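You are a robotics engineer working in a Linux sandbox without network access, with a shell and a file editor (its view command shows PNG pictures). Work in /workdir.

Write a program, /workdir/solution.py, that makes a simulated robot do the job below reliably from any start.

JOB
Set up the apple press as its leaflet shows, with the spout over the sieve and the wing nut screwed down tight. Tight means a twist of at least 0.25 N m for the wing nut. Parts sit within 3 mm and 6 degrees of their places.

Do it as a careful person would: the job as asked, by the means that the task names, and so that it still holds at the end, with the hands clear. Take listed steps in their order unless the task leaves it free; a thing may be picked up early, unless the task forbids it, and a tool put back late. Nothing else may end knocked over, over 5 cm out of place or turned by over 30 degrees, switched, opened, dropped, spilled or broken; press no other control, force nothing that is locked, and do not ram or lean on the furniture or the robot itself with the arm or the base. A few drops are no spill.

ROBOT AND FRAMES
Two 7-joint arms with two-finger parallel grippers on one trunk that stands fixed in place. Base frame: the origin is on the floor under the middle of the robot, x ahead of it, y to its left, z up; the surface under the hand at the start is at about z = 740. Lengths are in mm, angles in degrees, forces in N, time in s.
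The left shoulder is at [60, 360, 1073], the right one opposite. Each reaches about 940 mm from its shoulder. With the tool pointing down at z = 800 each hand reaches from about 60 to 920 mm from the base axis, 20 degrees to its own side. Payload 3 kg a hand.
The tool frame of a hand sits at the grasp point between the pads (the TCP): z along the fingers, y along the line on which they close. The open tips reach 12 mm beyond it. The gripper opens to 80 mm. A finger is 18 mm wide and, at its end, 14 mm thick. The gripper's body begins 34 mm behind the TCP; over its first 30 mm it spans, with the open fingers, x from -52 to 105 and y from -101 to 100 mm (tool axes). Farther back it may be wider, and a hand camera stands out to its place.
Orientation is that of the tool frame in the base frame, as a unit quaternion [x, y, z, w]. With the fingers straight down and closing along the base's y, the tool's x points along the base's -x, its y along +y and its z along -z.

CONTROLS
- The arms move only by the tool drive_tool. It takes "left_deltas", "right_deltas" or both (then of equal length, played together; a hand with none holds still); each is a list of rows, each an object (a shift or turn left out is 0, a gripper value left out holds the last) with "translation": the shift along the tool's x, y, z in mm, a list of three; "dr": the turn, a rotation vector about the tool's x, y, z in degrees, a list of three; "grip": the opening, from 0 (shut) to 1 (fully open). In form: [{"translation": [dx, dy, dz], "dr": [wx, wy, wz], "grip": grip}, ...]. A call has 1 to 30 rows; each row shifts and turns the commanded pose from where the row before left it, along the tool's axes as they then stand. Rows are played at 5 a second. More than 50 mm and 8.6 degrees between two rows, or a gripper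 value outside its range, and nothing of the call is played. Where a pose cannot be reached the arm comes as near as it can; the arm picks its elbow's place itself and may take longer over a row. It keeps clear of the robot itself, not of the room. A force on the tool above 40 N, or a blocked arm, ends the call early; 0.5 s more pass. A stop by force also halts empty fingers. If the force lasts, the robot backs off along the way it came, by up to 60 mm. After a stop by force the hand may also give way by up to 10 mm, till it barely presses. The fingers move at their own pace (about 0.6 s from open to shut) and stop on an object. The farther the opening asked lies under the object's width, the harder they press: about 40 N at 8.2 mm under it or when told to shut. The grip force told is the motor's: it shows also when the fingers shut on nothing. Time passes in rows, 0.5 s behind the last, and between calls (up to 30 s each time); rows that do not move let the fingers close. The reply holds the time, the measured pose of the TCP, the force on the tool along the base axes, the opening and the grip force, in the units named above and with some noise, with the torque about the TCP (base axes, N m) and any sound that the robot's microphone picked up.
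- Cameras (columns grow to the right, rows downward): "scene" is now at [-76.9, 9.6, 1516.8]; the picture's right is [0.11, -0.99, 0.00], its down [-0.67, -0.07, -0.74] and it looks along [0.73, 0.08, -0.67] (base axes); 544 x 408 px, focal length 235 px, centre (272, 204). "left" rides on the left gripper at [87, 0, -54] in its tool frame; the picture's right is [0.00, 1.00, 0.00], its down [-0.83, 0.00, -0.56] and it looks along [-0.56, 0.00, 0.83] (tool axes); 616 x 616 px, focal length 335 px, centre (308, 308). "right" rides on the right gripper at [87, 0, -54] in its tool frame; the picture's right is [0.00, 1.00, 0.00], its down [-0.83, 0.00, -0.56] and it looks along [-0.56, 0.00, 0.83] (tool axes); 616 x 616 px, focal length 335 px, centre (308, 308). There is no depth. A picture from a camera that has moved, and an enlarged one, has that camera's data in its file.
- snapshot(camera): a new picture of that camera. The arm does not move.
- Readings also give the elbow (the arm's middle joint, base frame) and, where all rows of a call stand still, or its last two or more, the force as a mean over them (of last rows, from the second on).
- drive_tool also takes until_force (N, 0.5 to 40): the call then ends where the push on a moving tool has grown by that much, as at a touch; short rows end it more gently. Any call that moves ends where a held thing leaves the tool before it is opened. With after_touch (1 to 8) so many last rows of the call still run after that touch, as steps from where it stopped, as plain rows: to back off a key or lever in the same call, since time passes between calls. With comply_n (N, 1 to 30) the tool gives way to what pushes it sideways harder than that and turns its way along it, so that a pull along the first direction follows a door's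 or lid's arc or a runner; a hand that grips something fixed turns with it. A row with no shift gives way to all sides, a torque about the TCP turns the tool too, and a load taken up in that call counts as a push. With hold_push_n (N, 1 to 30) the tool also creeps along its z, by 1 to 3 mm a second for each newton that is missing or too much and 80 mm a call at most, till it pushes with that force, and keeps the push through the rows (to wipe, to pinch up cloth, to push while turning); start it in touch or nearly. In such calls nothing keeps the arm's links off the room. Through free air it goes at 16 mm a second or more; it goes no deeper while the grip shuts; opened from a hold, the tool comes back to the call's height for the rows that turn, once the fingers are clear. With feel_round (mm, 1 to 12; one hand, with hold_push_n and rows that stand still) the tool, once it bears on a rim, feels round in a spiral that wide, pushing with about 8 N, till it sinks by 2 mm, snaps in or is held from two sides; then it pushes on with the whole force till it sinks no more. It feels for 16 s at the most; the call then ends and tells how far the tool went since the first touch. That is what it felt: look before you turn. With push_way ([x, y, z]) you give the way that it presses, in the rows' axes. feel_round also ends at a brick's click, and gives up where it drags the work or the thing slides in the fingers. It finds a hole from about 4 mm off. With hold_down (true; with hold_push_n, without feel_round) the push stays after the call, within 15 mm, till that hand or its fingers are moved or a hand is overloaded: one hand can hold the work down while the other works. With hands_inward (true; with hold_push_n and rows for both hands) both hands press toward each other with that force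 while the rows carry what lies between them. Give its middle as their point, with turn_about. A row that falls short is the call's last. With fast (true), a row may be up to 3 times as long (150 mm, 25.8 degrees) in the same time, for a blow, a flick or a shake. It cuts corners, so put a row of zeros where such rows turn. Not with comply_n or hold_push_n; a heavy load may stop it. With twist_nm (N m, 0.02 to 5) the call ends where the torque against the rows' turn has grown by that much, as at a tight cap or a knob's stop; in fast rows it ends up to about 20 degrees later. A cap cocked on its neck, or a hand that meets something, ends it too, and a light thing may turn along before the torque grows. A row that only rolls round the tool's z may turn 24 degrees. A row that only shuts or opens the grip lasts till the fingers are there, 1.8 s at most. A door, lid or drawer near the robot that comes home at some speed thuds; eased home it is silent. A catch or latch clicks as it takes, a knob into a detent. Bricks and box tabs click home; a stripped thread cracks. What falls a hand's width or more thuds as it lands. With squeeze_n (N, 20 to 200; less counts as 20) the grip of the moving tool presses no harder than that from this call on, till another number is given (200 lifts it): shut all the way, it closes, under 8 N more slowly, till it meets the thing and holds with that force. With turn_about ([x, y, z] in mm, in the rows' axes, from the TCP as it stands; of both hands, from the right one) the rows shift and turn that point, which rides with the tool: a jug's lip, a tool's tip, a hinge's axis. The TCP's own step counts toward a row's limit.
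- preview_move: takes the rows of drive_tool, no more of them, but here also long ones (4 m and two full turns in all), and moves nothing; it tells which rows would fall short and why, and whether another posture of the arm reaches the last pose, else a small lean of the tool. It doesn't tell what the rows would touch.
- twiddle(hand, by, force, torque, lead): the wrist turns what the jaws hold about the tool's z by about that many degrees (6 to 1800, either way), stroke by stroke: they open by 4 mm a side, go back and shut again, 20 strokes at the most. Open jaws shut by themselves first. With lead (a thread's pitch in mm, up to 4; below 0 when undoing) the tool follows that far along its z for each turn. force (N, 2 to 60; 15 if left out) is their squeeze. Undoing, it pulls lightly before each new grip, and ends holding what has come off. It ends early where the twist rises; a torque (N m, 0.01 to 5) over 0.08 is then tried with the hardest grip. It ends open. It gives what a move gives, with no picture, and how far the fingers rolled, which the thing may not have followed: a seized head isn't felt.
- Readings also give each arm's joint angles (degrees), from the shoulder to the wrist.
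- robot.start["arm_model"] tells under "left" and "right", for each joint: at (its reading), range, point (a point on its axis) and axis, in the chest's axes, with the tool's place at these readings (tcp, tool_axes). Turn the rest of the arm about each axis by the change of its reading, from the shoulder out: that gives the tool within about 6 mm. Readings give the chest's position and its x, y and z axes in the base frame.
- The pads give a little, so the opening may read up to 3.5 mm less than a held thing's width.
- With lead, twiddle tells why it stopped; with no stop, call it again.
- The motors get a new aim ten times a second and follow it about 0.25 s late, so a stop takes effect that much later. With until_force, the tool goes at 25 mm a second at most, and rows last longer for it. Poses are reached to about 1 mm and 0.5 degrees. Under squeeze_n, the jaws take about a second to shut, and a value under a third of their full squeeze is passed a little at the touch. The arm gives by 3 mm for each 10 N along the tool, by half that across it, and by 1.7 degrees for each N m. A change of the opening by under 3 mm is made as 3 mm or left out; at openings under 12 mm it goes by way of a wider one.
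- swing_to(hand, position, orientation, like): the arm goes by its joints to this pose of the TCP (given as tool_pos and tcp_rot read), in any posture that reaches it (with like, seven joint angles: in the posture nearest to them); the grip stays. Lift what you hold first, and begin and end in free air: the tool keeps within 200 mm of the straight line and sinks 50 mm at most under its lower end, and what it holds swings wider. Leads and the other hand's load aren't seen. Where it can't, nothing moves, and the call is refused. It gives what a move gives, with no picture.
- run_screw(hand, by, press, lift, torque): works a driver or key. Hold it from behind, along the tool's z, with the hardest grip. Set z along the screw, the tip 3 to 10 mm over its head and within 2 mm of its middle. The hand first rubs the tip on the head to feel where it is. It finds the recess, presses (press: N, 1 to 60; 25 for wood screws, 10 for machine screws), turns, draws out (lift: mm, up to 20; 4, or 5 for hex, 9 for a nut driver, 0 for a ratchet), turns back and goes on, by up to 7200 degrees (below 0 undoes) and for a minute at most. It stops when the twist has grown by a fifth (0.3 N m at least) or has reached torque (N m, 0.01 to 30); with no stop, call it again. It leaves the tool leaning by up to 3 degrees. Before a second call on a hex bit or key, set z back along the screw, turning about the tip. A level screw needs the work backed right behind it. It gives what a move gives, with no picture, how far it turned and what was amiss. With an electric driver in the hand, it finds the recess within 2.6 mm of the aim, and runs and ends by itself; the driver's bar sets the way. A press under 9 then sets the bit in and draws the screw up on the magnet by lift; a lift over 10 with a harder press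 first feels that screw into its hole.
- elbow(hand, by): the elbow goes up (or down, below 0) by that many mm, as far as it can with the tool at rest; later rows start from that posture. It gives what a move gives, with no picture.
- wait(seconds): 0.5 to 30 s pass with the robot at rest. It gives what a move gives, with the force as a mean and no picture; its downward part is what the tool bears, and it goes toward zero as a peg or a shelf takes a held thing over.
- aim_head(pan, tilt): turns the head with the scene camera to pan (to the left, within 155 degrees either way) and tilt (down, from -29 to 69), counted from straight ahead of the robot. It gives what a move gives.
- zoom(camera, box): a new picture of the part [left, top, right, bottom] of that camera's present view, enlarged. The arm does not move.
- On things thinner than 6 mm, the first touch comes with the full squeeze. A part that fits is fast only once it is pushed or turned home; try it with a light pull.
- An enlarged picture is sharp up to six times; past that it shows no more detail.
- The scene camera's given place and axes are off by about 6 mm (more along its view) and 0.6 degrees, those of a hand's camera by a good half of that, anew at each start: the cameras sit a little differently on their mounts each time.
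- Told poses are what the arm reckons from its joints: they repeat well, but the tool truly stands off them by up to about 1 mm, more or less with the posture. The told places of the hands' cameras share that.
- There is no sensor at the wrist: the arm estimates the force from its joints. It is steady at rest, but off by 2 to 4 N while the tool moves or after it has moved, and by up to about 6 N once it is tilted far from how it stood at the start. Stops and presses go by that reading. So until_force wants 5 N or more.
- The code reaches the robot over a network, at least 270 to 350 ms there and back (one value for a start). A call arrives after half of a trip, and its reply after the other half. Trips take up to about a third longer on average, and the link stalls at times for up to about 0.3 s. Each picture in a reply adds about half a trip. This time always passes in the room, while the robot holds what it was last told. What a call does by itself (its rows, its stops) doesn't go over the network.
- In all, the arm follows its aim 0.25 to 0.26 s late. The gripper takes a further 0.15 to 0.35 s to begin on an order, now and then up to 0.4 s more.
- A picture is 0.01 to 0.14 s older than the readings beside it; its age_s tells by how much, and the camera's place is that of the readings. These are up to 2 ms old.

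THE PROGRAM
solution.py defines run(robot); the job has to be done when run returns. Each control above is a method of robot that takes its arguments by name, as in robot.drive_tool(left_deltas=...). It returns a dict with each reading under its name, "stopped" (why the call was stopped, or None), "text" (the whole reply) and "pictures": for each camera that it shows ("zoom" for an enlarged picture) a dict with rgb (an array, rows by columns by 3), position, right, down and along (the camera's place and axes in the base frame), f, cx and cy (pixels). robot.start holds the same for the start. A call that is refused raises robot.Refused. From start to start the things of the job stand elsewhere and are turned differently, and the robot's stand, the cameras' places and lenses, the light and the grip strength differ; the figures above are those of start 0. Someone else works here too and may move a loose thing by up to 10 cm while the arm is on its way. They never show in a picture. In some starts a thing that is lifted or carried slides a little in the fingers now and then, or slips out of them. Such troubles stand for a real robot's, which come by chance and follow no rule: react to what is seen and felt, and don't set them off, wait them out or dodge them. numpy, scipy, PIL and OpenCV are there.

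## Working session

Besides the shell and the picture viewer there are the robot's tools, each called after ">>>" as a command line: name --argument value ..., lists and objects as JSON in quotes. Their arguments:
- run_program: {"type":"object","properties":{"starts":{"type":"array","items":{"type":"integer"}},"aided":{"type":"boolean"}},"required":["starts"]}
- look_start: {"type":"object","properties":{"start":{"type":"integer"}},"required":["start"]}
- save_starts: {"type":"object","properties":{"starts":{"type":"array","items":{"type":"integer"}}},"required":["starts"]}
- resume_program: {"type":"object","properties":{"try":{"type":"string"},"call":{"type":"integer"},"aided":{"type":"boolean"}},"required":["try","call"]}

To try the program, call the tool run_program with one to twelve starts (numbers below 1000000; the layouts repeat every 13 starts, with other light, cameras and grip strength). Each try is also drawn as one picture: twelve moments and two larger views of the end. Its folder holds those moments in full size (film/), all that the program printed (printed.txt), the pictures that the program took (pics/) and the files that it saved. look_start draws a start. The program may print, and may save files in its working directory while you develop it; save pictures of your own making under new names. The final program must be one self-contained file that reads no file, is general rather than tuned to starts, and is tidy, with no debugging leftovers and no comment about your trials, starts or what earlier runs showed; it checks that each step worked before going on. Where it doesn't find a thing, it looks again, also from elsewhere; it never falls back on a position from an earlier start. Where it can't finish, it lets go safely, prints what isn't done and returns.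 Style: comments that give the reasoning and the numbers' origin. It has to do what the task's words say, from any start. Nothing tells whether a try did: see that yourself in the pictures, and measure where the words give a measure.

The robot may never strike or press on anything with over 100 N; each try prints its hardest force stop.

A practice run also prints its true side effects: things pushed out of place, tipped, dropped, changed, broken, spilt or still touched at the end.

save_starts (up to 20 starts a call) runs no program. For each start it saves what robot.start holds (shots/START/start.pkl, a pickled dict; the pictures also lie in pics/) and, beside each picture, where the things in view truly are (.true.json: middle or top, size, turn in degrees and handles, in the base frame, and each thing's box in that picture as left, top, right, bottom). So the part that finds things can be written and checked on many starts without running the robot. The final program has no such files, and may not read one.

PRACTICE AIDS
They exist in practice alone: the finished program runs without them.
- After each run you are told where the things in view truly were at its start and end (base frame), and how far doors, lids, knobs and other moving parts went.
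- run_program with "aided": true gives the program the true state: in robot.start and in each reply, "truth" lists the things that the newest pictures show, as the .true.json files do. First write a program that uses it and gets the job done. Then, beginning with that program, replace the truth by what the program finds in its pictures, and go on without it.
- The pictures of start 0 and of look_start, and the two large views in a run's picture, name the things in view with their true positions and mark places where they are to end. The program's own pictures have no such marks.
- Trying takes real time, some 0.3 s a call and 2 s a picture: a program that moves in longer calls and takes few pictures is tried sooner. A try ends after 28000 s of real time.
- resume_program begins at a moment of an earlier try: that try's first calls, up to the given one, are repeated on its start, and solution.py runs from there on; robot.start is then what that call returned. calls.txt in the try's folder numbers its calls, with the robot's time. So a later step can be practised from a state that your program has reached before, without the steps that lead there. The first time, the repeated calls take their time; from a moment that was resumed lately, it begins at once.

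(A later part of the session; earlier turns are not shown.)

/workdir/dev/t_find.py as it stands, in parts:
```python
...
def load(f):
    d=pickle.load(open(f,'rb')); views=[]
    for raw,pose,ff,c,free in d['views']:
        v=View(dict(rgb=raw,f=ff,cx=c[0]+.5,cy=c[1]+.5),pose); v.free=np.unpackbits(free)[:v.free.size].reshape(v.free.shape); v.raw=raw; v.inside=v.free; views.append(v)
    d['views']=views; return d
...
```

```bash
cd /workdir && sed -n 1,350p src/g_job.py
```

```text
# ======================================================================================
# The job, in three layers: moving and looking, planning, and handling.
# ======================================================================================
def aim(target, bearing, elevation, distance, flipped=False):
    """The tool's pose at which its camera looks at the target along this bearing, and down by this elevation.
    With the fingers straight down, the camera looks down by 55.8 degrees."""
    if flipped:
        T = turn((bearing + 180) * EZ) @ turn((180 - elevation - 55.8) * EY) @ DOWN
    else:
        T = turn(bearing * EZ) @ turn((elevation - 55.8) * EY) @ DOWN
    camera = T @ CAMERA
    return shift(*(np.array(target) - camera[:3, 2] * distance - camera[:3, 3])) @ T


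def table_views(arm):
    """Two looks at the arm's half of the table from the robot's side, and two from straight above its far part."""
    s = arm.sign
    return [aim((700, s * 420, TABLE_Z), 0, 75, 450), aim((700, s * 120, TABLE_Z), -s * 15, 75, 450),
            aim((800, s * 100, TABLE_Z), s * 20, 90, 450, True), aim((830, s * 400, TABLE_Z), s * 20, 90, 450, True)]


Shot = namedtuple("Shot", "picture tool opening")
Move = namedtuple("Move", "cost arm thing grasp source goal")  # source, goal: the part's pose before and after
NUT_SEAT = 247.2  # the plate's top above the table
TOUCH = 7.0  # N; the force reading wanders by up to 4
SEEN = 0.45  # a thing is there if this share of its edges is found


class Scene:
    """What is known of the table, and the moves that keep it known."""

    def __init__(self, robot):
        self.link = Link(robot)
        self.arms = [Arm(self.link, side) for side in ("left", "right")]
        self.things, self.built = [], []  # built: the parts in their places, in the order of the steps
        self.stand = self.top = None
        self.clutter = np.zeros((1, 3))

    def press(self):
        """The parts of the finished press."""
        return [Thing(step.kind, self.stand.pose @ step.place) for step in STEPS]

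    def room(self, without=None, finished=False):
        """What is in the way; if asked, with the finished press."""
        things = self.things + (self.press() if finished else [])
        return Room(np.vstack([self.clutter] + [t.points for t in things if t is not without and t.pose is not None]), self.top)

    def known(self):
        return [(t.kind.shape, t.pose) for t in self.things if t.pose is not None]

    def near(self, pose, without=None):
        """The things that may hide something at this pose."""
        return [(t.kind.shape, t.pose) for t in self.things
                if t is not without and t.pose is not None and norm(t.pose[:2, 3] - pose[:2, 3]) < 250]

    def loose(self):
        return [t for t in self.things if t is not self.stand and t not in self.built]

    def travel(self, arm, goal, opening=None):
        for other in self.arms:
            if other is not arm and norm(difference(other.home, other.pose)) > 10:
                self.follow_route(other, other.home)
        self.follow_route(arm, goal, opening)

    def follow_route(self, arm, goal, opening=None):
        load = apply(arm.grip, arm.held.kind.shape.skin[::4]) if arm.held else None
        way = find_route(arm, arm.pose, arm.reading("joint angles")[6], goal, max(opening or 0, arm.opening),
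                         self.room(arm.held), load)
        if way is None:
            raise Trouble(f"the {arm.side} hand has no free way")
        stopped = arm.drive(way, 25 if arm.held else 45, opening=opening, rest=1)  # gently with a load
        if stopped:
            raise Trouble(f"the {arm.side} hand was stopped on its way: {stopped}")
        if norm(difference(goal, arm.pose)) > 12:
            raise Trouble(f"the {arm.side} hand fell short")
        if goal is arm.home and not arm.held and arm.drift > 15:
            arm.regain_posture()
        elif goal[2, 3] > TABLE_Z + TIP_Z:
            arm.raise_elbow()

    def shoot(self, arm, points=None):
        """A picture by the hand's camera, enlarged to these points if there are any."""
        if points is None:
            picture = self.link.call("snapshot", camera=arm.side)["pictures"][arm.side]
        else:
            lens = self.link.robot.start["pictures"][arm.side]
            local = apply(inv(arm.pose @ arm.mount), points)
            pixels = local[:, :2] / local[:, 2:] * lens["f"] + (lens["cx"], lens["cy"])
            size = len(lens["rgb"])
            side = int(np.clip(np.ptp(pixels, axis=0).max() + 40, size / 4, size))
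            left, top = np.clip((pixels.min(0) + pixels.max(0) - side) / 2, 0, size - side).astype(int).tolist()
            picture = self.link.call("zoom", camera=arm.side, box=[left, top, left + side, top + side])["pictures"]["zoom"]
        camera = pose_of([picture["right"], picture["down"], picture["along"]], picture["position"])
        return Shot(picture, camera @ inv(CAMERA), arm.opening)

    @staticmethod
    def view_of(arm, shot):
        return hand_view(shot.picture, shift(*arm.offset) @ shot.tool, arm.mount, shot.opening)

    def look(self, arm):
        return self.view_of(arm, self.shoot(arm))

    def visit(self, arm, poses, points=None):
        """Yields a shot from each of these poses that the hand can get to."""
        for pose in poses:
            try:
                self.travel(arm, pose)
            except Trouble:
                continue
            if points is not None:
                self.link.call("wait", seconds=0.5)  # an enlarged picture would show the arm still settling
            yield self.shoot(arm, points)

    def survey(self):
        """Finds the stand, calibrates both hand cameras on it, and finds the parts and what else is in the way."""
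        for arm in self.arms:
            arm.drive([raised(arm.pose, arm.home[2, 3] - arm.pose[2, 3]), arm.home])
        shots = []
        for aside in (0, -70):
            for arm in self.arms:
                shots += [(arm, shot) for shot in self.visit(arm, shift(aside, aside * arm.sign) @ table_views(arm))]
            views = [self.view_of(*shot) for shot in shots]
            found = detect(STAND, views, table_map(views), [], 1, together=1, rise=5)
            if found:
                break
        else:
            raise Trouble("the stand was not found")
        self.stand = Thing(STAND, flat_pose(*found[0][:2, 3], TABLE_Z, yaw_of(found[0])))
        self.things = [self.stand] + [Thing(kind) for kind in PARTS for _ in range(kind.count)]
        for arm in self.arms[::-1]:
            self.calibrate(arm, [shot for taker, shot in shots if taker is arm])
        views = [self.view_of(*shot) for shot in shots]
        self.top = table_map(views)
        for kind in PARTS:
            poses = detect(kind, views, self.within_reach(), self.known(), kind.count)
            for thing, pose in zip([t for t in self.things if t.kind is kind], poses):
                thing.pose = pose
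        for thing in self.things:
            if thing.pose is None:
                self.search(thing)
        self.clutter = clutter(views, self.top, self.known())

    def calibrate(self, arm, wide_shots):
        """Looks at the stand from four sides.  A camera that is off its told place would see it move."""
        middle = apply(self.stand.pose, (-30, 0, 60))
        poses = [aim(middle, arm.sign * bearing, elevation, distance)
                 for bearing, elevation, distance in ((40, 70, 360), (-20, 56, 380), (-90, 60, 380), (-140, 80, 360))]
        shots, offsets = list(wide_shots), []
        for shot in self.visit(arm, poses, self.stand.points):
            shots.append(shot)
            offsets.append(arm.pose[:3, 3] - shot.tool[:3, 3])
        arm.offset = np.mean(offsets or [arm.offset], 0)
        arm.mount, arm.stand, share = calibrate([(self.view_of(arm, shot), shift(*arm.offset) @ shot.tool)
                                                 for shot in shots], self.stand.pose)
        if share < 0.5:
            raise Trouble(f"the {arm.side} camera could not be calibrated")
        self.stand.pose = arm.stand

    def within_reach(self):
        """The cells of the table on which a part may lie: the arms reach 940."""
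        far = np.min([norm(grid(*AREA) - arm.shoulder[:2]) for arm in self.arms], 0)
        return self.top & (far < 960).reshape(self.top.shape)

    def look_around(self, spot):
        """The nearer arm, and up to four of its views of a spot from different sides."""
        target = np.r_[spot[:2], TABLE_Z + (120 if norm(spot[:2] - self.stand.pose[:2, 3]) < 120 else 30)]
        arm = min(self.arms, key=lambda a: norm(a.shoulder - target))
        bearing = heading(target - arm.shoulder)
        sides = [(-65, 62), (0, 62), (65, 62), (0, 90), (35, 50), (-35, 50), (0, 45)]
        poses = [aim(target, bearing + aside, elevation, 370, elevation == 90) for aside, elevation in sides]
        return arm, [self.view_of(arm, shot) for shot in itertools.islice(self.visit(arm, poses), 4)]

    def find_at(self, thing, spot, views):
        """Looks for a part in views of a spot: as it was last seen, resting nearby, in its place, then lying anyhow."""
        last_seen, thing.pose = thing.pose, None
        kind, known = thing.kind, self.known()
        nearby = self.top & (norm(grid(*AREA) - spot[:2]) < 200).reshape(self.top.shape)
        guesses = ([] if last_seen is None else [last_seen]) + detect(kind, views, nearby, known, 1)
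        guesses += [t.pose for t in self.press()[len(self.built):][:1] if t.kind is kind and norm((t.middle - spot)[:2]) < 150]
        found = [(None, 0.0)] + [settle(kind, T, views, known) for T in guesses]
        # A right pose is borne out by 0.7 or more, a wrong one seldom by 0.55.  The pan's outline fits upside down, too.
        for tilts, enough in (((0, 22.5), 0.7), (np.arange(45, 181, 22.5), 0.6)):
            if max(merit for _, merit in found) < enough:
                found.append(find_fallen(kind, views, spot, known, tilts))
        pose, merit = max(found, key=lambda entry: entry[1])
        thing.pose = pose if merit > SEEN else last_seen
        return merit > SEEN

    def search(self, thing):
        """Looks for a part where it was last seen, then wherever its colour shows.  Returns the arm that saw it."""
        spots, tried = [] if thing.pose is None else [thing.middle], []
        last_seen, thing.pose = thing.pose, None  # it is no longer in the way there
        for wide in (False, True):
            if wide:
                views = [self.view_of(arm, shot) for arm in self.arms for shot in self.visit(arm, table_views(arm))]
                spots = [apply(T, thing.kind.shape.middle) for T in
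                         likely_places(thing.kind, views, self.within_reach(), self.known(), 3)] + [self.stand.middle]
            for spot in spots:
                if all(norm((spot - other)[:2]) > 60 for other in tried):
                    tried.append(spot)
                    arm, views = self.look_around(spot)
                    thing.pose = None if wide else last_seen
                    if len(views) > 1 and self.find_at(thing, spot, views):
                        return arm
                    thing.pose = None
        raise Trouble(f"a {thing.kind.name} was not found")


class Planner(Scene):
    """Chooses hands, grasps and moves.  A cost of 1 is about that of a strained posture or a narrow gap."""

    def __init__(self, robot):
        super().__init__(robot)
        self.mishaps = Counter()  # by arm and grasp

    @contextmanager
    def supposing(self, things):
        """Lets plans be made as if only these things were there."""
        real, self.things = self.things, things
        try:
            yield
        finally:
            self.things = real

    def over_stand(self, thing):
        """Whether a loose part lies where the press is built."""
        local = apply(inv(self.stand.pose), thing.points)
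        return ((local[:, 2] > 17) & ((norm(local[:, :2]) < 85) | (norm(local[:, :2] - (RING_X, 0)) < 45))).any()

    def lift_for(self, thing):
        """How far a part has to go straight up: over the spindle's tip, if it lies on the press."""
        if norm((thing.middle - self.stand.pose[:3, 3])[:2]) > 70:
            return LOOK_HEIGHT
        return max(LOOK_HEIGHT, TABLE_Z + TIP_Z + 25 - thing.points[:, 2].min())

    def rate(self, arm, thing, grasps, poses, lift, room):
        """Moves that have the hand on a thing at the best of these poses, one for each grasp."""
        return [Move(cost + 0.4 * self.mishaps[arm, id(grasp)] ** 2, arm, thing, grasp, T, T)
                for grasp, cost, T in zip(grasps, *rate_grasps(arm, grasps, poses, lift, room))]

    def departures(self, arm, thing, table=GRASPS):
        return self.rate(arm, thing, table[thing.kind.name], turns_of(thing.kind, thing.pose), self.lift_for(thing), self.room())

    def arrivals(self, arm, thing, step, grasps):
        pose = raised(arm.stand @ step.place, step.drop)
        return self.rate(arm, thing, grasps, turns_of(thing.kind, pose), step.over - step.drop, self.room(thing))

    @staticmethod
    def joined(starts, ends):
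        """The moves from each start to the end with the same grasp."""
        return [a._replace(cost=a.cost + b.cost + a.grasp.cost, goal=b.goal) for a, b in zip(starts, ends)]

    @staticmethod
    def cheapest(moves):
        return min((m for m in moves if m and np.isfinite(m.cost)), key=lambda m: m.cost, default=None)

    @staticmethod
    def best_few(moves, number=5):
        return sorted((m for m in moves if np.isfinite(m.cost)), key=lambda m: m.cost + m.grasp.cost)[:number]

    def free_spots(self, thing, arms, elsewhere):
        """Places on the table with room for a thing, the handiest for these arms first."""
        radius = norm((thing.kind.shape.skin - thing.kind.shape.middle)[:, :2]).max()
        cells, room = grid(*AREA), self.room(None if elsewhere else thing, finished=True)
        air, inside = cKDTree(room.points[:, :2]).query(cells)[0] - radius, room.inside_edge(cells) - radius
        # A hand works best about 600 from its shoulder, with air around the thing, and away from the table's edge.
        cost = sum(np.abs(norm(cells - arm.shoulder[:2]) - 600) for arm in arms)
        cost += 3 * np.maximum(0, 70 - air) + 3 * np.maximum(0, 90 - inside)
        cost[(air < 14) | (inside < 15)] = np.inf
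        spots = []
        while len(spots) < 4 and np.isfinite(cost.min()):
            spots.append(cells[cost.argmin()])
            cost[norm(cells - spots[-1]) < 90] = np.inf
        return spots

    @staticmethod
    def landings(kind, attitude, spots):
        """The poses in which a thing, held in this attitude and turned about the vertical, touches the table at the spots."""
        down = shift(*-apply(attitude, kind.shape.middle)[:2], -apply(attitude, kind.shape.skin)[:, 2].min()) @ attitude
        return [flat_pose(*spot, TABLE_Z, yaw) @ down for spot in spots for yaw in range(0, 360, 30)]

    def plan_detour(self, starts, ends):
        """The cheapest move to a spot on the table from which the part can be brought to one of the ends."""
        moves = []
        for first, second in itertools.product(self.arms, self.arms):
            before, after = (self.best_few([m for m in some if m.arm is arm]) for some, arm in ((starts, first), (ends, second)))
            if not before or not after:
                continue
            thing = before[0].thing
            before, room = [m for m in before if m.thing is thing], self.room(thing)
            least = sum(m[0].cost + m[0].grasp.cost for m in (before, after))
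            for pose in self.landings(thing.kind, thing.kind.rest, self.free_spots(thing, (first, second), False)):
                if moves and self.cheapest(moves).cost < least + 1.0:
                    break
                there = self.cheapest(self.joined(before, self.rate(first, thing, [m.grasp for m in before], [pose], LOOK_HEIGHT, room)))
                on = there and self.cheapest(self.joined(
                    self.rate(second, thing, [m.grasp for m in after], turns_of(thing.kind, pose), LOOK_HEIGHT, room), after))
                if on:
                    moves.append(there._replace(cost=there.cost + on.cost))
        return self.cheapest(moves)

    def plan_landing(self, start):
        """The move on from this start to a free spot.  What the hand can't turn upright it sets down as near to that
        as it can: the thing then tips the rest of the way, or at least lies better for the next try."""
        arm, thing, kind = start.arm, start.thing, start.thing.kind
        spots, room = self.free_spots(thing, [arm], True), self.room(thing)
        closing = unit((start.source @ start.grasp.pose)[:3, 1] * (1, 1, 0))
        tipped = [turn(angle * axis) @ start.source for axis in (closing, np.cross(EZ, closing)) for angle in span(120, 10)]
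        tipped = [T for T in tipped if lean_of(kind, T) < lean_of(kind, start.source) - 25]
        for attitude in [kind.rest] + sorted(tipped, key=lambda T: lean_of(kind, T)) if spots else ():
            ends = self.rate(arm, thing, [start.grasp], self.landings(kind, attitude, spots), LOOK_HEIGHT, room)
            move = self.cheapest(self.joined([start], ends))
            if move:
                return move._replace(cost=move.cost + lean_of(kind, attitude) / 10)
        return None

    def plan_drag(self, thing):
        """The cheapest straight drag after which a hand can take the thing."""
        moves, room, finished = [], self.room(thing), self.room(thing, finished=True)
        points, grasps = thing.points[::5], GRASPS[thing.kind.name]
        for arm in self.arms if PRESSES[thing.kind.name] and not self.over_stand(thing) and lean_of(thing.kind, thing.pose) < 10 else ():
            starts = self.best_few(self.departures(arm, thing, PRESSES))
            for length, angle in itertools.product((50, 100, 150), span(75, 25)) if starts else ():
                pull = apply(turn(angle * EZ), unit((arm.shoulder - thing.middle) * (1, 1, 0)) * length)
                if min(room.tree.query(points + pull * part)[0].min() for part in np.linspace(0.1, 1, 10)) < 8:
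                    continue
                move = next((m for m in starts if all(
                    self.cheapest(self.rate(arm, thing, [m.grasp], [shift(*pull * part) @ m.source], LOOK_HEIGHT, room))
                    for part in (0.33, 0.67, 1))), None)
                if move:
                    goal = shift(*pull) @ move.source
                    after = min(m.cost + m.grasp.cost for m in self.rate(arm, thing, grasps, turns_of(thing.kind, goal), LOOK_HEIGHT, finished))
                    moves.append(move._replace(cost=move.cost + min(after, 20) + length / 100, goal=goal))
        return self.cheapest(moves)

    def plan_nudge(self, thing, step):
        """No finger fits beside a bag that has sunk into the cage: it is dragged to its place by its top."""
        moves = []
        for arm in self.arms:
            place = arm.stand @ step.place
            miss = difference(place, thing.pose)
            if norm(miss[:3]) < 15:
                goal = nudged(thing.pose, np.r_[miss[:2], 0, 0, 0, np.clip(miss[5], -25, 25)])
                starts = self.best_few(self.departures(arm, thing, PRESSES), 20)
                moves += self.joined(starts, self.rate(arm, thing, [m.grasp for m in starts], [goal], self.lift_for(thing), self.room(thing)))
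        return self.cheapest(moves)

    def plan_aside(self, thing):
        """The cheapest move of a thing to somewhere handier, by any means."""
        table = GRASPS if lean_of(thing.kind, thing.pose) < 10 else ALL_GRASPS
```

```bash
cd /workdir && sed -n 351,700p src/g_job.py
```

```text
        starts = [m for arm in self.arms for m in self.best_few(self.departures(arm, thing, table), 16)]
        return self.cheapest(map(self.plan_landing, starts)) or self.plan_drag(thing)

    def plan_clearing(self, thing):
        """A move that takes a neighbour out of the way to a thing."""
        for other in sorted(self.loose(), key=lambda t: norm(t.middle - thing.middle))[1:5]:
            with self.supposing([t for t in self.things if t is not other]):
                helps = self.plan_aside(thing)
            move = helps and self.plan_aside(other)
            if move:
                return move
        return None

    def plan_fetch(self):
        """An early move of a part that the hands could hardly get at past the press when its turn has come."""
        for thing in self.loose():
            last = max(k for k, step in enumerate(STEPS) if step.kind is thing.kind)
            with self.supposing([self.stand, thing] + self.press()[:last]):
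                later = min(m.cost + m.grasp.cost for arm in self.arms for m in self.departures(arm, thing))
                stuck = np.isinf(later) and not self.plan_drag(thing)
            move = self.plan_aside(thing) if later > 4 else None
            if move and (stuck or move.cost < later - 1):
                return move
            move = stuck and self.plan_clearing(thing)
            if move:
                return move
        return None

    def plan_step(self, step):
        """The next move toward this step, and whether it ends in the step's place."""
        things = [t for t in self.loose() if t.kind is step.kind]
        strays = sorted(filter(self.over_stand, self.loose()), key=lambda t: -t.points[:, 2].max())
        if len(strays) > 1 or strays and strays[0] not in things:
            return self.plan_aside(strays[0]), False
        nudge = strays and step.kind is BAG and self.plan_nudge(strays[0], step)
        fetch = not strays and step.kind is PAN and self.plan_fetch()
        if nudge or fetch:
            return nudge or fetch, bool(nudge)
        things, starts, ends, direct = strays or things, [], [], []
        for arm in self.arms:
            arrivals = self.arrivals(arm, things[0], step, GRASPS[step.kind.name])
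            ends += arrivals
            for thing in things:
                departures = self.departures(arm, thing)
                starts += departures
                direct += self.joined(departures, arrivals)
        move = self.cheapest(direct)
        detour = self.plan_detour(starts, ends) if not move or move.cost > 4 else None
        if move and not (detour and detour.cost + 1 < move.cost):
            return move, True
        return detour or self.cheapest(map(self.plan_aside, things)) or self.cheapest(map(self.plan_clearing, things)), False

    def plan(self, step):
        """Like plan_step, but with free ways to the part and on to its goal."""
        for _ in range(12):
            move, final = self.plan_step(step)
            if not move:
                break
            arm, thing, grasp = move.arm, move.thing, move.grasp
            start, opening = move.source @ grasp.pose, opening_for(grasp)
            end = raised(move.goal @ grasp.pose, step.over - step.drop if final else 45)
            load, q7 = apply(inv(grasp.pose), thing.kind.shape.skin[::4]), arm.chain.postures(start[None])[0][0, 6]
            if (find_route(arm, arm.pose, arm.reading("joint angles")[6], raised(start, self.lift_for(thing)),
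                           max(opening, arm.opening), self.room())
                    and (not grasp.width or find_route(arm, raised(start, 30), q7, end, opening, self.room(thing), load))):
                return move, final
            self.mishaps[arm, id(grasp)] += 8
        raise Trouble(f"no hand can get at a {step.kind.name}")


class Job(Planner):
    def __init__(self, robot):
        super().__init__(robot)
        self.move, self.tight = None, False

    def approach(self, move):
        """Looks at the thing from above its grasp, and goes down to 4 mm over the grasp, which it returns."""
        arm, thing, grasp = move.arm, move.thing, move.grasp
        height = self.lift_for(thing)
        self.travel(arm, raised(move.source @ grasp.pose, height), opening_for(grasp))
        pose, share = locate(thing.kind, move.source, [self.look(arm)], 6, 6, self.near(move.source, thing))
        if share < SEEN:
            raise Trouble(f"a {thing.kind.name} was not where it had been")
        thing.pose, tool = pose, pose @ grasp.pose
        if arm.drive([raised(tool, height - 20), raised(tool, 4)], until_force=TOUCH):
            raise Trouble(f"the fingers met something on their way to a {thing.kind.name}")
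        return tool

    def take(self, move):
        arm, thing, grasp = move.arm, move.thing, move.grasp
        lift = self.lift_for(thing) if self.over_stand(thing) else 30
        arm.drive([self.approach(move)], until_force=TOUCH)
        arm.drive([], opening=0, rest=1)
        arm.held, arm.grasp, arm.grip = thing, grasp, inv(arm.pose) @ thing.pose
        if arm.opening > grasp.width + 4 or not self.measure_grip(arm, True):
            self.let_go(arm, thing.pose, LOOK_HEIGHT * EZ)
            raise Trouble(f"the fingers did not close on a {thing.kind.name} as they should")
        if arm.drive([raised(arm.pose, lift)], until_force=2 * TOUCH):
            raise Trouble(f"a {thing.kind.name} is stuck")

    def measure_grip(self, arm, closed_now=False):
        """Finds how the thing sits in the fingers, and tells whether it is seen there.  One picture says little
        about its distance, so the pose that was measured on the table counts until the picture plainly differs."""
        if not arm.holding:
            return False
        shape, shot = arm.held.kind.shape, self.shoot(arm)
        view, tool = self.view_of(arm, shot), shift(*arm.offset) @ shot.tool
        others = self.near(tool, arm.held)
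        # Closing centres a thing and squares it to the pads; after that it can only slide and turn between them.
        spread = (0.12, 0.7, 0.12, 0.5, 0.2, 0.7) if closed_now else (0.12, 0.1, 0.12, 0.1, 0.3, 0.1)
        pose, share = fit(shape, tool @ arm.grip, [view], spread, others, tool)
        if share < 0.8:
            angles, slides = span(21, 3), grid(span(12, 1.5), [0], span(12, 1.5))
            slid = scan(shape, [tool @ turn(angle * EY) @ arm.grip for angle in angles], slides @ tool[:3, :3].T, [view], 1.0,
                        others, 0.002 * np.abs(angles)[:, None] + 0.004 * norm(slides))
            slid, better = fit(shape, slid, [view], (1, 0.3, 1, 0.3, 2, 0.3), others, tool)
            better *= min(1.0, edge_count(shape, slid, [view], others) / max(edge_count(shape, pose, [view], others), 1) + 0.2)
            if better > share + 0.15:
                pose, share = slid, better
        if share > SEEN:
            arm.grip, arm.held.pose = inv(tool) @ pose, pose
        return share > SEEN

    def put(self, arm, goal, step):
        """Brings the held thing to the goal, down to where the hand can let it go."""
        thing, name = arm.held, step.kind.name
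        aside = 5.0 if step.kind in (BAG, BOARD) else 0.0  # their notches pass the spindle with more air

        def tool_at(height, aside=0.0):
            return raised(goal @ shift(y=aside), height) @ inv(arm.grip)

        def check_grip():
            if not self.measure_grip(arm):
                raise Trouble(f"a {name} is not seen in the fingers")
            held_as, end = arm.grasp._replace(pose=inv(arm.grip)), raised(goal, step.drop)
            if norm(difference(held_as.pose, arm.grasp.pose)) > 5 and not self.cheapest(
                    self.rate(arm, thing, [held_as], [end], step.over - step.drop, self.room(thing))):
                raise Trouble(f"a {name} has slid too far in the fingers")

        self.travel(arm, tool_at(step.over, aside))
        check_grip()
        if arm.drive([tool_at(step.over, aside), tool_at(step.entry, aside), tool_at(step.entry)], until_force=TOUCH):
            raise Trouble(f"a {name} met something on its way down")
        for miss in np.vstack([(0, 0), arc(1.0, count=4), arc(2.0, 22, 382, 8)]):
            check_grip()
            arm.drive([shift(*miss) @ tool_at(step.entry)], rest=1)
            arm.drive([shift(*miss) @ tool_at(step.drop or -2.5)], until_force=TOUCH)
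            height = (arm.pose @ arm.grip - goal)[2, 3]
            if height < step.drop + 1.5:
                return
            arm.drive([raised(arm.pose, step.entry - height)], speed=10, rest=1)
        raise Trouble(f"a {name} would not go in")

    @staticmethod
    def let_go(arm, pose, away):
        arm.held.pose, arm.held = pose, None
        arm.drive([], opening=min(max(opening_for(arm.grasp), arm.opening + 6), FULL_OPENING), rest=2)
        if arm.drive([shift(*away) @ arm.pose], until_force=TOUCH):
            raise Trouble("the fingers caught on something")

    def lay_down(self, arm, pose):
        """Sets the held thing on the table, with the hand as planned: one that has slid settles as it is let go."""
        thing, tool = arm.held, pose @ arm.grasp.pose
        self.travel(arm, raised(tool, 45))
        self.measure_grip(arm)
        sunk = TABLE_Z - apply(tool @ arm.grip, thing.kind.shape.skin)[:, 2].min()
        arm.drive([raised(tool, sunk - 2.5)], until_force=TOUCH)
        self.let_go(arm, arm.pose @ arm.grip, LOOK_HEIGHT * EZ)
        self.see_resting(arm, thing, pose, 10)

    def drag(self, move):
        arm, thing = move.arm, move.thing
        if not arm.drive([raised(self.approach(move), -14)], until_force=TOUCH):
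            raise Trouble(f"the fingers did not meet a {thing.kind.name}")
        arm.drive([move.goal @ inv(thing.pose) @ arm.pose], 8, 3, hold_push_n=6, push_way=(-arm.pose[2, :3]).tolist())
        thing.pose = move.goal
        arm.drive([raised(arm.pose, self.lift_for(thing))], speed=20, rest=1)
        self.see_resting(arm, thing, thing.pose, 25)

    def see_resting(self, arm, thing, pose, within):
        """Finds a thing that was just left on the table at about this pose."""
        thing.pose, share = locate(thing.kind, pose, [self.look(arm)], within, 2 * within, self.near(pose, thing))
        if share < 0.6 or lean_of(thing.kind, pose) > 5:
            self.search(thing)

    @staticmethod
    def in_place(arm, pose, step):
        """The task allows 3 mm and 6 degrees; a little of that is left for the error of measuring."""
        miss, middle = inv(arm.stand @ step.place) @ pose, step.kind.shape.middle
        turned = wrap(yaw_of(miss), step.kind.period) if step.kind not in (BEAKER, SIEVE, CAGE, PLATE, NUT) else 0
        return norm(apply(miss, middle) - middle) < 2.6 and max(abs(turned), tilt_of(miss)) < 5.2

    def seems_in_place(self, arm, thing, step, views):
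        """A block that has slid lengthwise still fits on its long edges, so the best fit round about is tried, too."""
        others = self.near(thing.pose, thing)
        expected, best = (fit(thing.kind.shape, T, views, (2, 2, 0.7, 1, 1, 3), others)
                          for T in (thing.pose, locate(thing.kind, thing.pose, views, 14, 12, others)[0]))
        pose, share = best if best[1] > expected[1] + 0.05 else expected
        return share > SEEN and self.in_place(arm, pose, step)

    def advance(self):
        """Does the next move."""
        self.move = None
        for arm in self.arms:
            if arm.drift > 60:
                self.travel(arm, arm.home)
        if len(self.built) == len(STEPS):
            self.screw()
            return
        step = STEPS[len(self.built)]
        move, final = self.plan(step)
        self.move, arm, thing = move, move.arm, move.thing
        if not move.grasp.width:
            self.drag(move)
        elif not final:
            self.take(move)
            self.lay_down(arm, move.goal)
        else:
            self.take(move)
            goal = raised(move.goal, -step.drop)
            self.put(arm, goal, step)
            # The nut is held from the side, with one finger under its wing: the hand leaves backward.
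            self.let_go(arm, goal, -BACK_OFF * arm.pose[:3, 2] if step.kind is NUT else (step.over - step.drop) * EZ)
        if final:
            if not self.seems_in_place(arm, thing, step, [self.look(arm)]):
                raise Trouble(f"a {step.kind.name} does not seem to be in its place")
            self.built.append(thing)
            self.mishaps.clear()

    def recover(self):
        """After a trouble: empties the hands, and looks again at the part that was handled and at the press."""
        for arm in self.arms:
            thing = arm.held
            if thing and not arm.holding:
                thing.pose, arm.held = arm.pose @ arm.grip, None
            elif thing:
                move = self.plan_landing(Move(0.0, arm, thing, arm.grasp, arm.pose @ inv(arm.grasp.pose), None))
                if not move:
                    raise Trouble(f"there is no room to put a {thing.kind.name} down")
                self.lay_down(arm, move.goal)
        for thing in self.loose():
            if thing.pose is None or self.move and thing is self.move.thing:
                arm, step = self.search(thing), STEPS[len(self.built)]
                if thing.kind is step.kind and self.in_place(arm, thing.pose, step):
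                    self.built.append(thing)
        self.inspect()

    def inspect(self):
        """Looks whether the parts that lie open on the press are still in their places.  One that is found
        elsewhere counts as loose again, and so do those of the later steps."""
        arm, views = self.look_around(self.stand.pose[:3, 3]) if self.built else (None, [])
        for k, (thing, step) in enumerate(zip(self.built, STEPS)):
            shown, whole = (edge_count(thing.kind.shape, thing.pose, views, hiding) for hiding in (self.near(thing.pose, thing), ()))
            if shown > 0.5 * whole and not self.seems_in_place(arm, thing, step, views):
                if self.find_at(thing, thing.middle, views) and not self.in_place(arm, thing.pose, step):
                    del self.built[k:]
                    return

    def screw(self):
        """Runs the nut down with the half-open fingers as a spanner on its wings."""
        nut = self.built[-1]
        seat = self.stand.pose[2, 3] + NUT_SEAT

        def tool_at(arm, yaw, height):
            return flat_pose(*arm.stand[:2, 3], nut.pose[2, 3] + height, yaw) @ DOWN

        options = [(arm.chain.postures(tool_at(arm, yaw, 62)[None])[1][0], arm, yaw)
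                   for arm in self.arms for yaw in yaw_of(nut.pose) + np.array([0, 180])]
        _, arm, yaw = min(options, key=lambda option: option[0])
        self.travel(arm, tool_at(arm, yaw, 62), 42)
        for _ in range(20):  # 10 mm at a pitch of 1.75 make twelve half turns
            if arm.free_roll[1] > 180:
                arm.roll(-180)
            expected = tool_at(arm, yaw_of(arm.pose @ DOWN), 0) @ DOWN
            pose, share = locate(NUT, expected, [self.look(arm)], 0, 90, self.near(expected, nut), rise=1.5)
            if share < SEEN:
                raise Trouble("the nut is not seen on the spindle")
            nut.pose = pose
            yaw = yaw_of(expected) + wrap(yaw_of(nut.pose) - yaw_of(expected), 180)
            if abs(yaw - yaw_of(expected)) > 15:
                arm.drive([tool_at(arm, yaw, 62)])
            if arm.drive([tool_at(arm, yaw_of(arm.pose @ DOWN), 26)], until_force=TOUCH):
                raise Trouble("the fingers met the nut's wings")
            near_seat = nut.pose[2, 3] < seat + 2
            tight = arm.roll(arm.free_roll[0], 8 if near_seat else 24, twist_nm=0.42) and self.feels_tight(arm)
            arm.roll(-45)  # back to the middle between the wings
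            arm.drive([raised(arm.pose, 36)])
            if tight:
                if nut.pose[2, 3] > seat + 4:
                    raise Trouble("the nut binds above its seat")
                self.tight = True
                return
        raise Trouble("the nut does not get tight")

    @staticmethod
    def feels_tight(arm):
        """Turns on by small steps until the twist is plain at rest.  Its reading wanders by 0.2 N m."""
        for _ in range(8):
            arm.roll(2, rest=1)
            if arm.reading("ft_torque")[2] > 0.55:
                return True
        return False

    def assemble(self):
        """Moves on until the nut is tight.  Gives up when the same trouble comes a fifth time at one step."""
        troubles, shaken = Counter(), False
        for _ in range(4 * len(STEPS)):
            try:
                if shaken:
                    self.recover()
                shaken = False
                self.advance()
            except Trouble as trouble:
                shaken = True
                troubles[len(self.built), str(trouble)] += 1
                if max(troubles.values()) == 5:
                    raise
                print(f"Looking again: {trouble}.")
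                if self.move:
                    self.mishaps[self.move.arm, id(self.move.grasp)] += 1
            if self.tight:
                return
        raise Trouble("too many moves were needed")

    def withdraw(self):
        """Leaves the hands empty and clear.  What is still held is lowered until it rests, and let go there."""
        for arm in sorted(self.arms, key=lambda a: not a.held):
            try:
                if arm.held and arm.holding:
                    arm.drive([raised(arm.pose, TABLE_Z - arm.pose[2, 3])], until_force=TOUCH)
                    self.let_go(arm, arm.pose @ arm.grip, LOOK_HEIGHT * EZ)
                arm.held = None
                self.follow_route(arm, arm.home)
            except Trouble as trouble:
                print(f"While withdrawing: {trouble}.")


def run(robot):
    job = Job(robot)
    try:
        job.survey()
        job.assemble()
        print("The press is set up and the nut is tight.")
    except Trouble as trouble:
        undone = [f"placing a {step.kind.name}" for step in STEPS[len(job.built):]] + ["tightening the nut"]
        print(f"Giving up: {trouble}. Not done: {', '.join(undone)}.")
    job.withdraw()
```

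```bash
cd /workdir && cat dev/lg.py dev/p.py; ls runs; ls runs/024_start46 | head -50; grep -n "" runs/024_start46/log.txt | sed -n '/^[0-9]*:STATE 379/,/^[0-9]*:STATE 413/p' | cut -c1-260 | head -120
```

```text
import sys,re,glob
# usage: lg.py folder [from] [to] [level]   level 0: events only, 1: + fits and stops, 2: all
d=glob.glob(f'/workdir/runs/{sys.argv[1]}*/log.txt')
a,b,lv=([int(x) for x in sys.argv[2:]]+[0,99999,0][len(sys.argv)-2:])
for f in sorted(d):
    n=0; print('#',f.split('/')[-2])
    for l in open(f):
        m=re.match(r' *(\d+) ',l)
        if m: n=int(m[1])
        if not a<=n<=b: continue
        l=l.rstrip()
        if re.match(r'(stand|drip|cage|pulp|half|block|pressure|wing|sieve|beaker|STATE)',l): continue
        if m:
            if 'snapshot' in l or 'zoom' in l: continue
            if lv<2 and not (lv==1 and ('STOP' in l or 'sound' in l)): continue
            if lv<3: l=re.sub(r'M=\[[^]]*\] | q7=\S+ q=\[[^]]*\]| q7=\S+| g=\S+','',l)
            l=re.sub(r'STOP stopped in row (\d+) \(\w+ hand\):(.{0,22}).*? *(\{|$)',r'STOP\1\2 \3',l).replace("{'until_force': 7.0}",'u').replace('drive ','')
        elif l.startswith('     err'):
            if lv<2: continue
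        elif l.startswith('     fit'):
            if lv<1 and float(re.search(r'share=(\S+)',l)[1])>0.55: continue
            if n<44: continue
            l=f'{n:4d}'+l[4:]
        elif l.startswith(('==','TROUBLE','!!')): l=f'{n} '+l
        print(re.sub(r'  +',' ',l).replace(', ',',')[:230])
import re
def sub(f,a,b,n=1):
    s=open(f).read(); assert s.count(a)>=1,(f,a); assert n==0 or s.count(a)==n,(f,a,s.count(a)); open(f,'w').write(s.replace(a,b))
def between(f,a,b,new):
    s=open(f).read(); i=s.index(a); j=s.index(b,i) if b else len(s); open(f,'w').write(s[:i]+new+s[j:])
002_start0
003_start3
004_start0
005_start0
006_start0
007_start0
009_start0
009_start1
009_start2
009_start3
010_start0
011_start0
011_start1
011_start3
012_start10
012_start12
012_start15
012_start20
012_start22
012_start24
012_start31
012_start4
012_start6
012_start8
013_start2
014_start2
015_start2
016_start2
017_start2
018_start2
019_start2
020_start2
021_start0
021_start1
021_start3
021_start5
022_start0
022_start10
022_start3
023_start3
024_start14
024_start43
024_start45
024_start46
025_start46
026_start46
027_start46
calls.txt
film
film.png
find_134.pkl
find_158.pkl
find_180.pkl
find_208.pkl
find_240.pkl
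find_269.pkl
find_278.pkl
find_287.pkl
find_313.pkl
find_324.pkl
find_334.pkl
find_404.pkl
find_91.pkl
fits
log.txt
pics
printed.txt
solution.py
state_100.pkl
state_108.pkl
state_118.pkl
state_134.pkl
state_143.pkl
state_158.pkl
state_171.pkl
state_208.pkl
state_224.pkl
state_232.pkl
state_287.pkl
state_345.pkl
state_362.pkl
state_379.pkl
state_395.pkl
state_413.pkl
state_44.pkl
state_61.pkl
state_78.pkl
state_81.pkl
737:STATE 379
738:== take pulp bag left g39 cost=0.9 from [625.47 540.92 740.  ] yaw 110 to [636.01  52.85 855.32] yaw -91 cpu=245
739: 380 t=1151 drive l n=29  p=[591.5, 555.2, 897.2] F=[0.4, -1.4, 0.7] M=[0.38, 0.1, 0.22] o=57.7 g=0.0 q7=57.7 q=[-17.3, 19.5, -8.6]  
740:     err [-1.5  0.4  0.3  0.   0.1  0.2]
741: 381 snapshot left 
742:     fit bag share=0.96 d=[0.29 1.06 0.01 0.   0.   0.69] at=[627.01 551.63 740.01] yaw=112.4 tilt=0.0
743: 382 t=1156 drive l n=3 {'until_force': 7.0} p=[595.0, 563.7, 811.0] F=[0.8, -0.6, 2.2] M=[0.3, 0.12, 0.18] o=57.7 g=0.1 q7=52.1 q=[-21.4, 30.3, -3.9]  
744:     err [ 1.  -0.6  0.1  0.1 -0.1 -0.1]
745: 383 t=1157 drive l n=1 {'until_force': 7.0} p=[593.8, 563.9, 806.3] F=[1.9, -0.4, 2.5] M=[0.26, 0.26, 0.17] o=57.7 g=0.0 q7=51.6 q=[-21.5, 30.8, -3.8]  
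746:     err [-0.2 -0.4 -0.6  0.1 -0.2 -0.1]
747: 384 t=1159 drive l n=1  p=[594.1, 564.1, 806.5] F=[2.8, -0.3, 2.3] M=[0.28, 0.28, 0.13] o=48.7 g=21.1 q7=51.7 q=[-21.5, 30.8, -3.8]  
748: 385 snapshot left 
749:     fit bag share=0.97 d=[ 0.02 -0.01 -0.   -0.06  0.01 -0.03] at=[627.04 551.58 740.29] yaw=112.5 tilt=0.0
750: 386 t=1162 drive l n=1 {'until_force': 14.0} p=[594.1, 564.1, 836.8] F=[1.7, -0.7, -1.2] M=[0.37, 0.31, 0.06] o=48.7 g=21.3 q7=54.1 q=[-21.0, 27.0, -4.8]  
751:     err [ 0.   0.   0.3 -0.3  0.1  0.1]
752:== put [636.01  52.85 823.32] -91.1
753: 387 t=1169 drive l n=29  p=[666.4, 27.7, 1100.8] F=[-1.3, -1.6, -1.0] M=[0.1, -0.18, -0.05] o=48.7 g=21.4 q7=-50.9 q=[21.4, 39.9, 23.7]  
754:     err [ 0.1 -0.5 -1.  -0.1 -0.1  0.1]
755: 388 snapshot left 
756:     fit bag share=0.97 d=[-0.    0.   -0.03  0.01 -0.02 -0.01] at=[ 641.39   52.4  1034.36] yaw=-91.2 tilt=0.2
757: 389 t=1176 drive l n=5 {'until_force': 7.0} p=[661.3, 29.4, 975.4] F=[-0.8, 0.0, -1.0] M=[-0.02, -0.1, 0.06] o=48.7 g=20.9 q7=-43.9 q=[17.3, 41.8, 25.2]  
758:     err [ 0.   1.2 -0.3  0.1  0.2 -0.1]
759: 390 snapshot left 
760:     fit bag share=0.97 d=[ 0.01 -0.   -0.02  0.01 -0.01 -0.02] at=[635.66  53.79 909.57] yaw=-91.2 tilt=0.2
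761: 391 t=1178 drive l n=2  p=[660.5, 27.9, 975.9] F=[-1.1, -1.0, -0.5] M=[0.01, -0.16, -0.03] o=48.7 g=20.7 q7=-43.8 q=[17.4, 41.7, 25.3]  
762:     err [-0.8 -0.3  0.2  0.1  0.2 -0.1]
763: 392 t=1180 drive l n=2 {'until_force': 7.0} p=[661.9, 28.0, 921.8] F=[2.3, -0.7, -1.2] M=[-0.07, 0.09, 0.06] o=48.7 g=21.4 q7=-41.4 q=[17.6, 44.9, 24.1]  
764:     err [ 0.6 -0.2  0.1 -0.  -0.2  0. ]
765: 393 t=1182 drive l n=2  p=[662.0, 27.9, 922.0] F=[1.2, -0.5, 1.4] M=[0.01, 0.07, 0.07] o=57.7 g=0.0 q7=-41.4 q=[17.6, 44.8, 24.1]  
766: 394 t=1190 drive l n=4 {'until_force': 7.0} p=[661.2, 27.6, 1102.0] F=[-0.6, -1.5, 0.6] M=[0.09, -0.13, 0.0] o=57.7 g=0.0 q7=-50.3 q=[20.9, 38.7, 24.3]  
767:     err [-0.8 -0.3  0.  -0.   0.  -0.1]
768: 395 snapshot left 
769:     fit bag share=0.94 d=[ 0.36  0.06  0.   -0.   -0.    0.64] at=[639.24  52.85 823.33] yaw=-92.0 tilt=0.0
770:     fit bag share=0.52 d=[ 0.58 -1.43  0.18  0.13  0.18  4.  ] at=[636.58  51.41 823.5 ] yaw=-87.1 tilt=0.2
771:     fit bag share=0.94 d=[ 0.38 -0.25  0.64 -0.29 -0.31 -0.01] at=[639.62  52.59 823.96] yaw=-92.0 tilt=0.4
772:!! verdict pulp bag False [0.4 3.4 0.8] -0.9 0.4
773:TROUBLE advance a pulp bag does not seem to be in its place
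774:STATE 395
775:== recover
776:== search pulp bag
777: 396 t=1193 drive l n=7  p=[665.2, 146.4, 1124.1] F=[1.1, 0.0, 2.1] M=[0.0, 0.14, 0.11] o=57.7 g=0.1 q7=-64.1 q=[-2.0, 18.3, 27.5]  
778:     err [-0.6  0.6  0.   0.   0.   0.1]
779: 397 snapshot left 
780: 398 t=1197 drive l n=12  p=[580.1, 94.3, 1123.8] F=[-0.4, -0.4, 1.3] M=[0.13, 0.05, 0.01] o=57.7 g=0.0 q7=2.5 q=[4.3, 8.9, 24.5]  
781:     err [ 0.9 -0.5 -0.3 -0.  -0.3 -0.2]
782: 399 snapshot left 
783: 400 t=1200 drive l n=12  p=[588.4, -5.4, 1124.3] F=[0.4, -1.1, 1.2] M=[0.15, -0.03, 0.17] o=57.7 g=0.0 q7=73.6 q=[15.0, 17.6, 21.2]  
784:     err [-0.3 -0.2  0.2  0.1  0.   0.2]
785: 401 snapshot left 
786: 402 t=1208 drive l n=30  p=[622.4, 64.8, 1135.4] F=[0.3, -1.4, 2.9] M=[0.22, 0.14, 0.22] o=57.7 g=0.0 q7=-138.6 q=[-9.1, 0.6, 38.5]  
787: 403 t=1210 drive l n=5  p=[625.9, 71.4, 1137.1] F=[0.9, -0.6, 3.5] M=[0.19, 0.21, 0.33] o=57.7 g=0.1 q7=-181.2 q=[-9.1, -1.4, 36.0]  
788:     err [ 0.3  0.2  0.  -0.2  0.1  0.1]
789: 404 snapshot left 
790:!! find_at pulp bag True (array([666.  ,  51.55, 859.62]), 1)
791:!! verdict pulp bag False [0.7 3.5 0.3] -0.9 1.2
792:== inspect
793: 405 t=1216 drive l n=18  p=[640.9, 146.3, 1124.0] F=[0.6, 0.7, 3.1] M=[-0.08, 0.05, 0.04] o=57.7 g=0.0 q7=-64.0 q=[-9.3, 14.5, 35.3]  
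794:     err [-0.1  0.1 -0.1  0.   0.1  0.1]
795: 406 snapshot left 
796: 407 t=1220 drive l n=12  p=[553.0, 97.1, 1123.9] F=[0.4, -1.4, 0.9] M=[0.17, 0.0, 0.0] o=57.7 g=0.1 q7=1.7 q=[-3.7, 4.6, 32.9]  
797:     err [-0.5  0.3 -0.2 -0.   0.1 -0.1]
798: 408 snapshot left 
799: 409 t=1223 drive l n=12  p=[561.3, -3.6, 1124.2] F=[-0.3, 0.0, 2.6] M=[0.15, 0.03, -0.01] o=57.7 g=0.0 q7=74.0 q=[6.9, 13.8, 30.7]  
800:     err [ 0.  -0.3  0.1  0.1 -0.  -0.3]
801: 410 snapshot left 
802: 411 t=1231 drive l n=30  p=[595.5, 65.4, 1135.4] F=[-0.1, -1.5, 2.2] M=[0.27, 0.1, 0.3] o=57.7 g=0.0 q7=-142.5 q=[-15.1, -5.3, 44.7]  
803: 412 t=1232 drive l n=5  p=[599.9, 72.3, 1137.1] F=[0.6, -1.5, 1.1] M=[0.2, 0.15, 0.25] o=57.7 g=0.0 q7=-185.4 q=[-7.3, -6.2, 35.1]  
804:     err [ 0.4 -0.   0.  -0.1 -0.3  0.3]
805: 413 snapshot left 
806:   verdict sieve True [0.1 0.5 1.3] -0.0 0.5
807:   verdict drip pan True [0.3 0.7 0.3] 0.2 0.8
808:   verdict cage True [1.1 0.2 0.2] -0.2 0.2
809:   verdict pulp bag True [-0.3  0.6  0.2] 0.1 0.5
810:STATE 413
```

```bash
cd /workdir && grep -h "verdict pulp bag" runs/02[1-4]*/log.txt | head -60; sed -n 385,396p runs/024_start46/calls.txt | cut -c1-400; cat /tmp/tail.py | head -60
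```

```text
   verdict pulp bag True [-0.4  0.2  0.7] 0.2 0.3
   verdict pulp bag True [-0.8  0.6 -0. ] -2.0 0.8
   verdict pulp bag True [ 0.4 -0.5  0.3] -0.3 0.2
   verdict pulp bag True [0.  0.6 0.6] 0.5 0.4
   verdict pulp bag True [-0.1 -0.1  0.5] -0.0 0.4
   verdict pulp bag True [-0.3 -0.1  0.9] -0.6 0.4
   verdict pulp bag True [-0.6  0.5  0.5] -1.0 0.3
   verdict pulp bag True [ 0.2 -0.1  0.6] -0.0 0.6
   verdict pulp bag True [0.7 0.4 0.6] -0.1 0.3
   verdict pulp bag True [-0.1  0.3  0.6] -0.0 0.4
   verdict pulp bag True [-0.2  0.7  0.6] 0.1 0.1
!! verdict pulp bag False [0.4 3.4 0.8] -0.9 0.4
!! verdict pulp bag False [0.7 3.5 0.3] -0.9 1.2
   verdict pulp bag True [-0.3  0.6  0.2] 0.1 0.5
385 1159.7 s snapshot
386 1161.9 s drive_tool
387 1168.9 s drive_tool
388 1169.2 s snapshot
389 1175.6 s drive_tool
390 1176.0 s snapshot
391 1177.5 s drive_tool
392 1180.5 s drive_tool
393 1182.1 s drive_tool
394 1190.1 s drive_tool
395 1190.4 s snapshot
396 1192.9 s drive_tool
def run(robot):
    job=load_state(robot,'/workdir/runs/024_start46/state_379.pkl')
    step=STEPS[len(job.built)]; move,final=job.plan(step); arm,thing=move.arm,move.thing
    rng=np.random.default_rng(0)
    for name,drop,more,tips in (('32/9',32,9,0),('28/3.5',28,3.5,0),('28/20',28,20,0),('21/9 shallow',21,9,7)):
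        out=[]
        for k in range(5):
            g=move.grasp._replace(pose=shift(z=tips)@move.grasp.pose)
            job.take(move._replace(source=thing.pose,grasp=g))
            arm.drive([raised(arm.pose,drop-30+rng.uniform(-.5,.5))],rest=1)
            job.measure_grip(arm); P=arm.pose@arm.grip; arm.held=None
            arm.drive([],opening=arm.opening+more,rest=2); arm.drive([raised(arm.pose,60)],opening=60,rest=1)
            thing.pose,share=locate(BAG,flat_pose(*P[:2,3],TABLE_Z,yaw_of(P)),[job.look(arm)],8,12)
            d=inv(P)@thing.pose; m=BAG.shape.middle; out.append(f"{(apply(d,m)-m)[:2].round(1)}{yaw_of(d):.0f}")
        print(name,*out)
```

```bash
cd /workdir && python3 -c "
import pickle
t=pickle.load(open('runs/024_start46/fits/0395_truth.pkl','rb')); 
for x in t: print(x) if 'bag' in str(x) or 'cage' in str(x) else None
t=pickle.load(open('runs/024_start46/fits/0390_truth.pkl','rb')); 
for x in t: print(x) if 'bag' in str(x) or 'cage' in str(x) or 'stand' in str(x) else None
" | cut -c1-400; ls runs/024_start46/fits | grep -E "^03(8|9)"
```

```text
{'name': 'slatted cage', 'centre': [637.0, 54.0, 863.0], 'size': [126.0, 126.0, 80.0], 'yaw': 161.0, 'tilt': 0, 'foot_top_z': [823.0, 903.0]}
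{'name': 'apple pulp bag', 'centre': [666.0, 52.0, 859.0], 'size': [105.0, 51.0, 72.0], 'yaw': -92.0, 'tilt': 0, 'foot_top_z': [823.0, 895.0]}
{'name': 'apple pulp bag', 'centre': [608.0, 54.0, 859.0], 'size': [105.0, 51.0, 72.0], 'yaw': 89.0, 'tilt': 0, 'foot_top_z': [823.0, 895.0]}
{'name': 'press stand', 'centre': [606.0, 54.0, 873.0], 'size': [170.0, 240.0, 266.0], 'yaw': -91.0, 'tilt': 0, 'foot_top_z': [740.0, 1006.0]}
{'name': 'slatted cage', 'centre': [637.0, 54.0, 863.0], 'size': [126.0, 126.0, 80.0], 'yaw': 161.0, 'tilt': 0, 'foot_top_z': [823.0, 903.0]}
{'name': 'apple pulp bag', 'centre': [663.0, 53.0, 945.0], 'size': [105.0, 51.0, 72.0], 'yaw': -91.0, 'tilt': 0, 'foot_top_z': [909.0, 981.0]}
{'name': 'apple pulp bag', 'centre': [608.0, 54.0, 859.0], 'size': [105.0, 51.0, 72.0], 'yaw': 89.0, 'tilt': 0, 'foot_top_z': [823.0, 895.0]}
0381_bag.jpg
0381_bag.pkl
0381_truth.pkl
0385_bag.jpg
0385_bag.pkl
0385_truth.pkl
0388_bag.jpg
0388_bag.pkl
0388_truth.pkl
0390_bag.jpg
0390_bag.pkl
0390_truth.pkl
0395_bag.jpg
0395_bag.pkl
0395_bagb.jpg
0395_bagb.pkl
0395_truth.pkl
0397_truth.pkl
0399_truth.pkl
```

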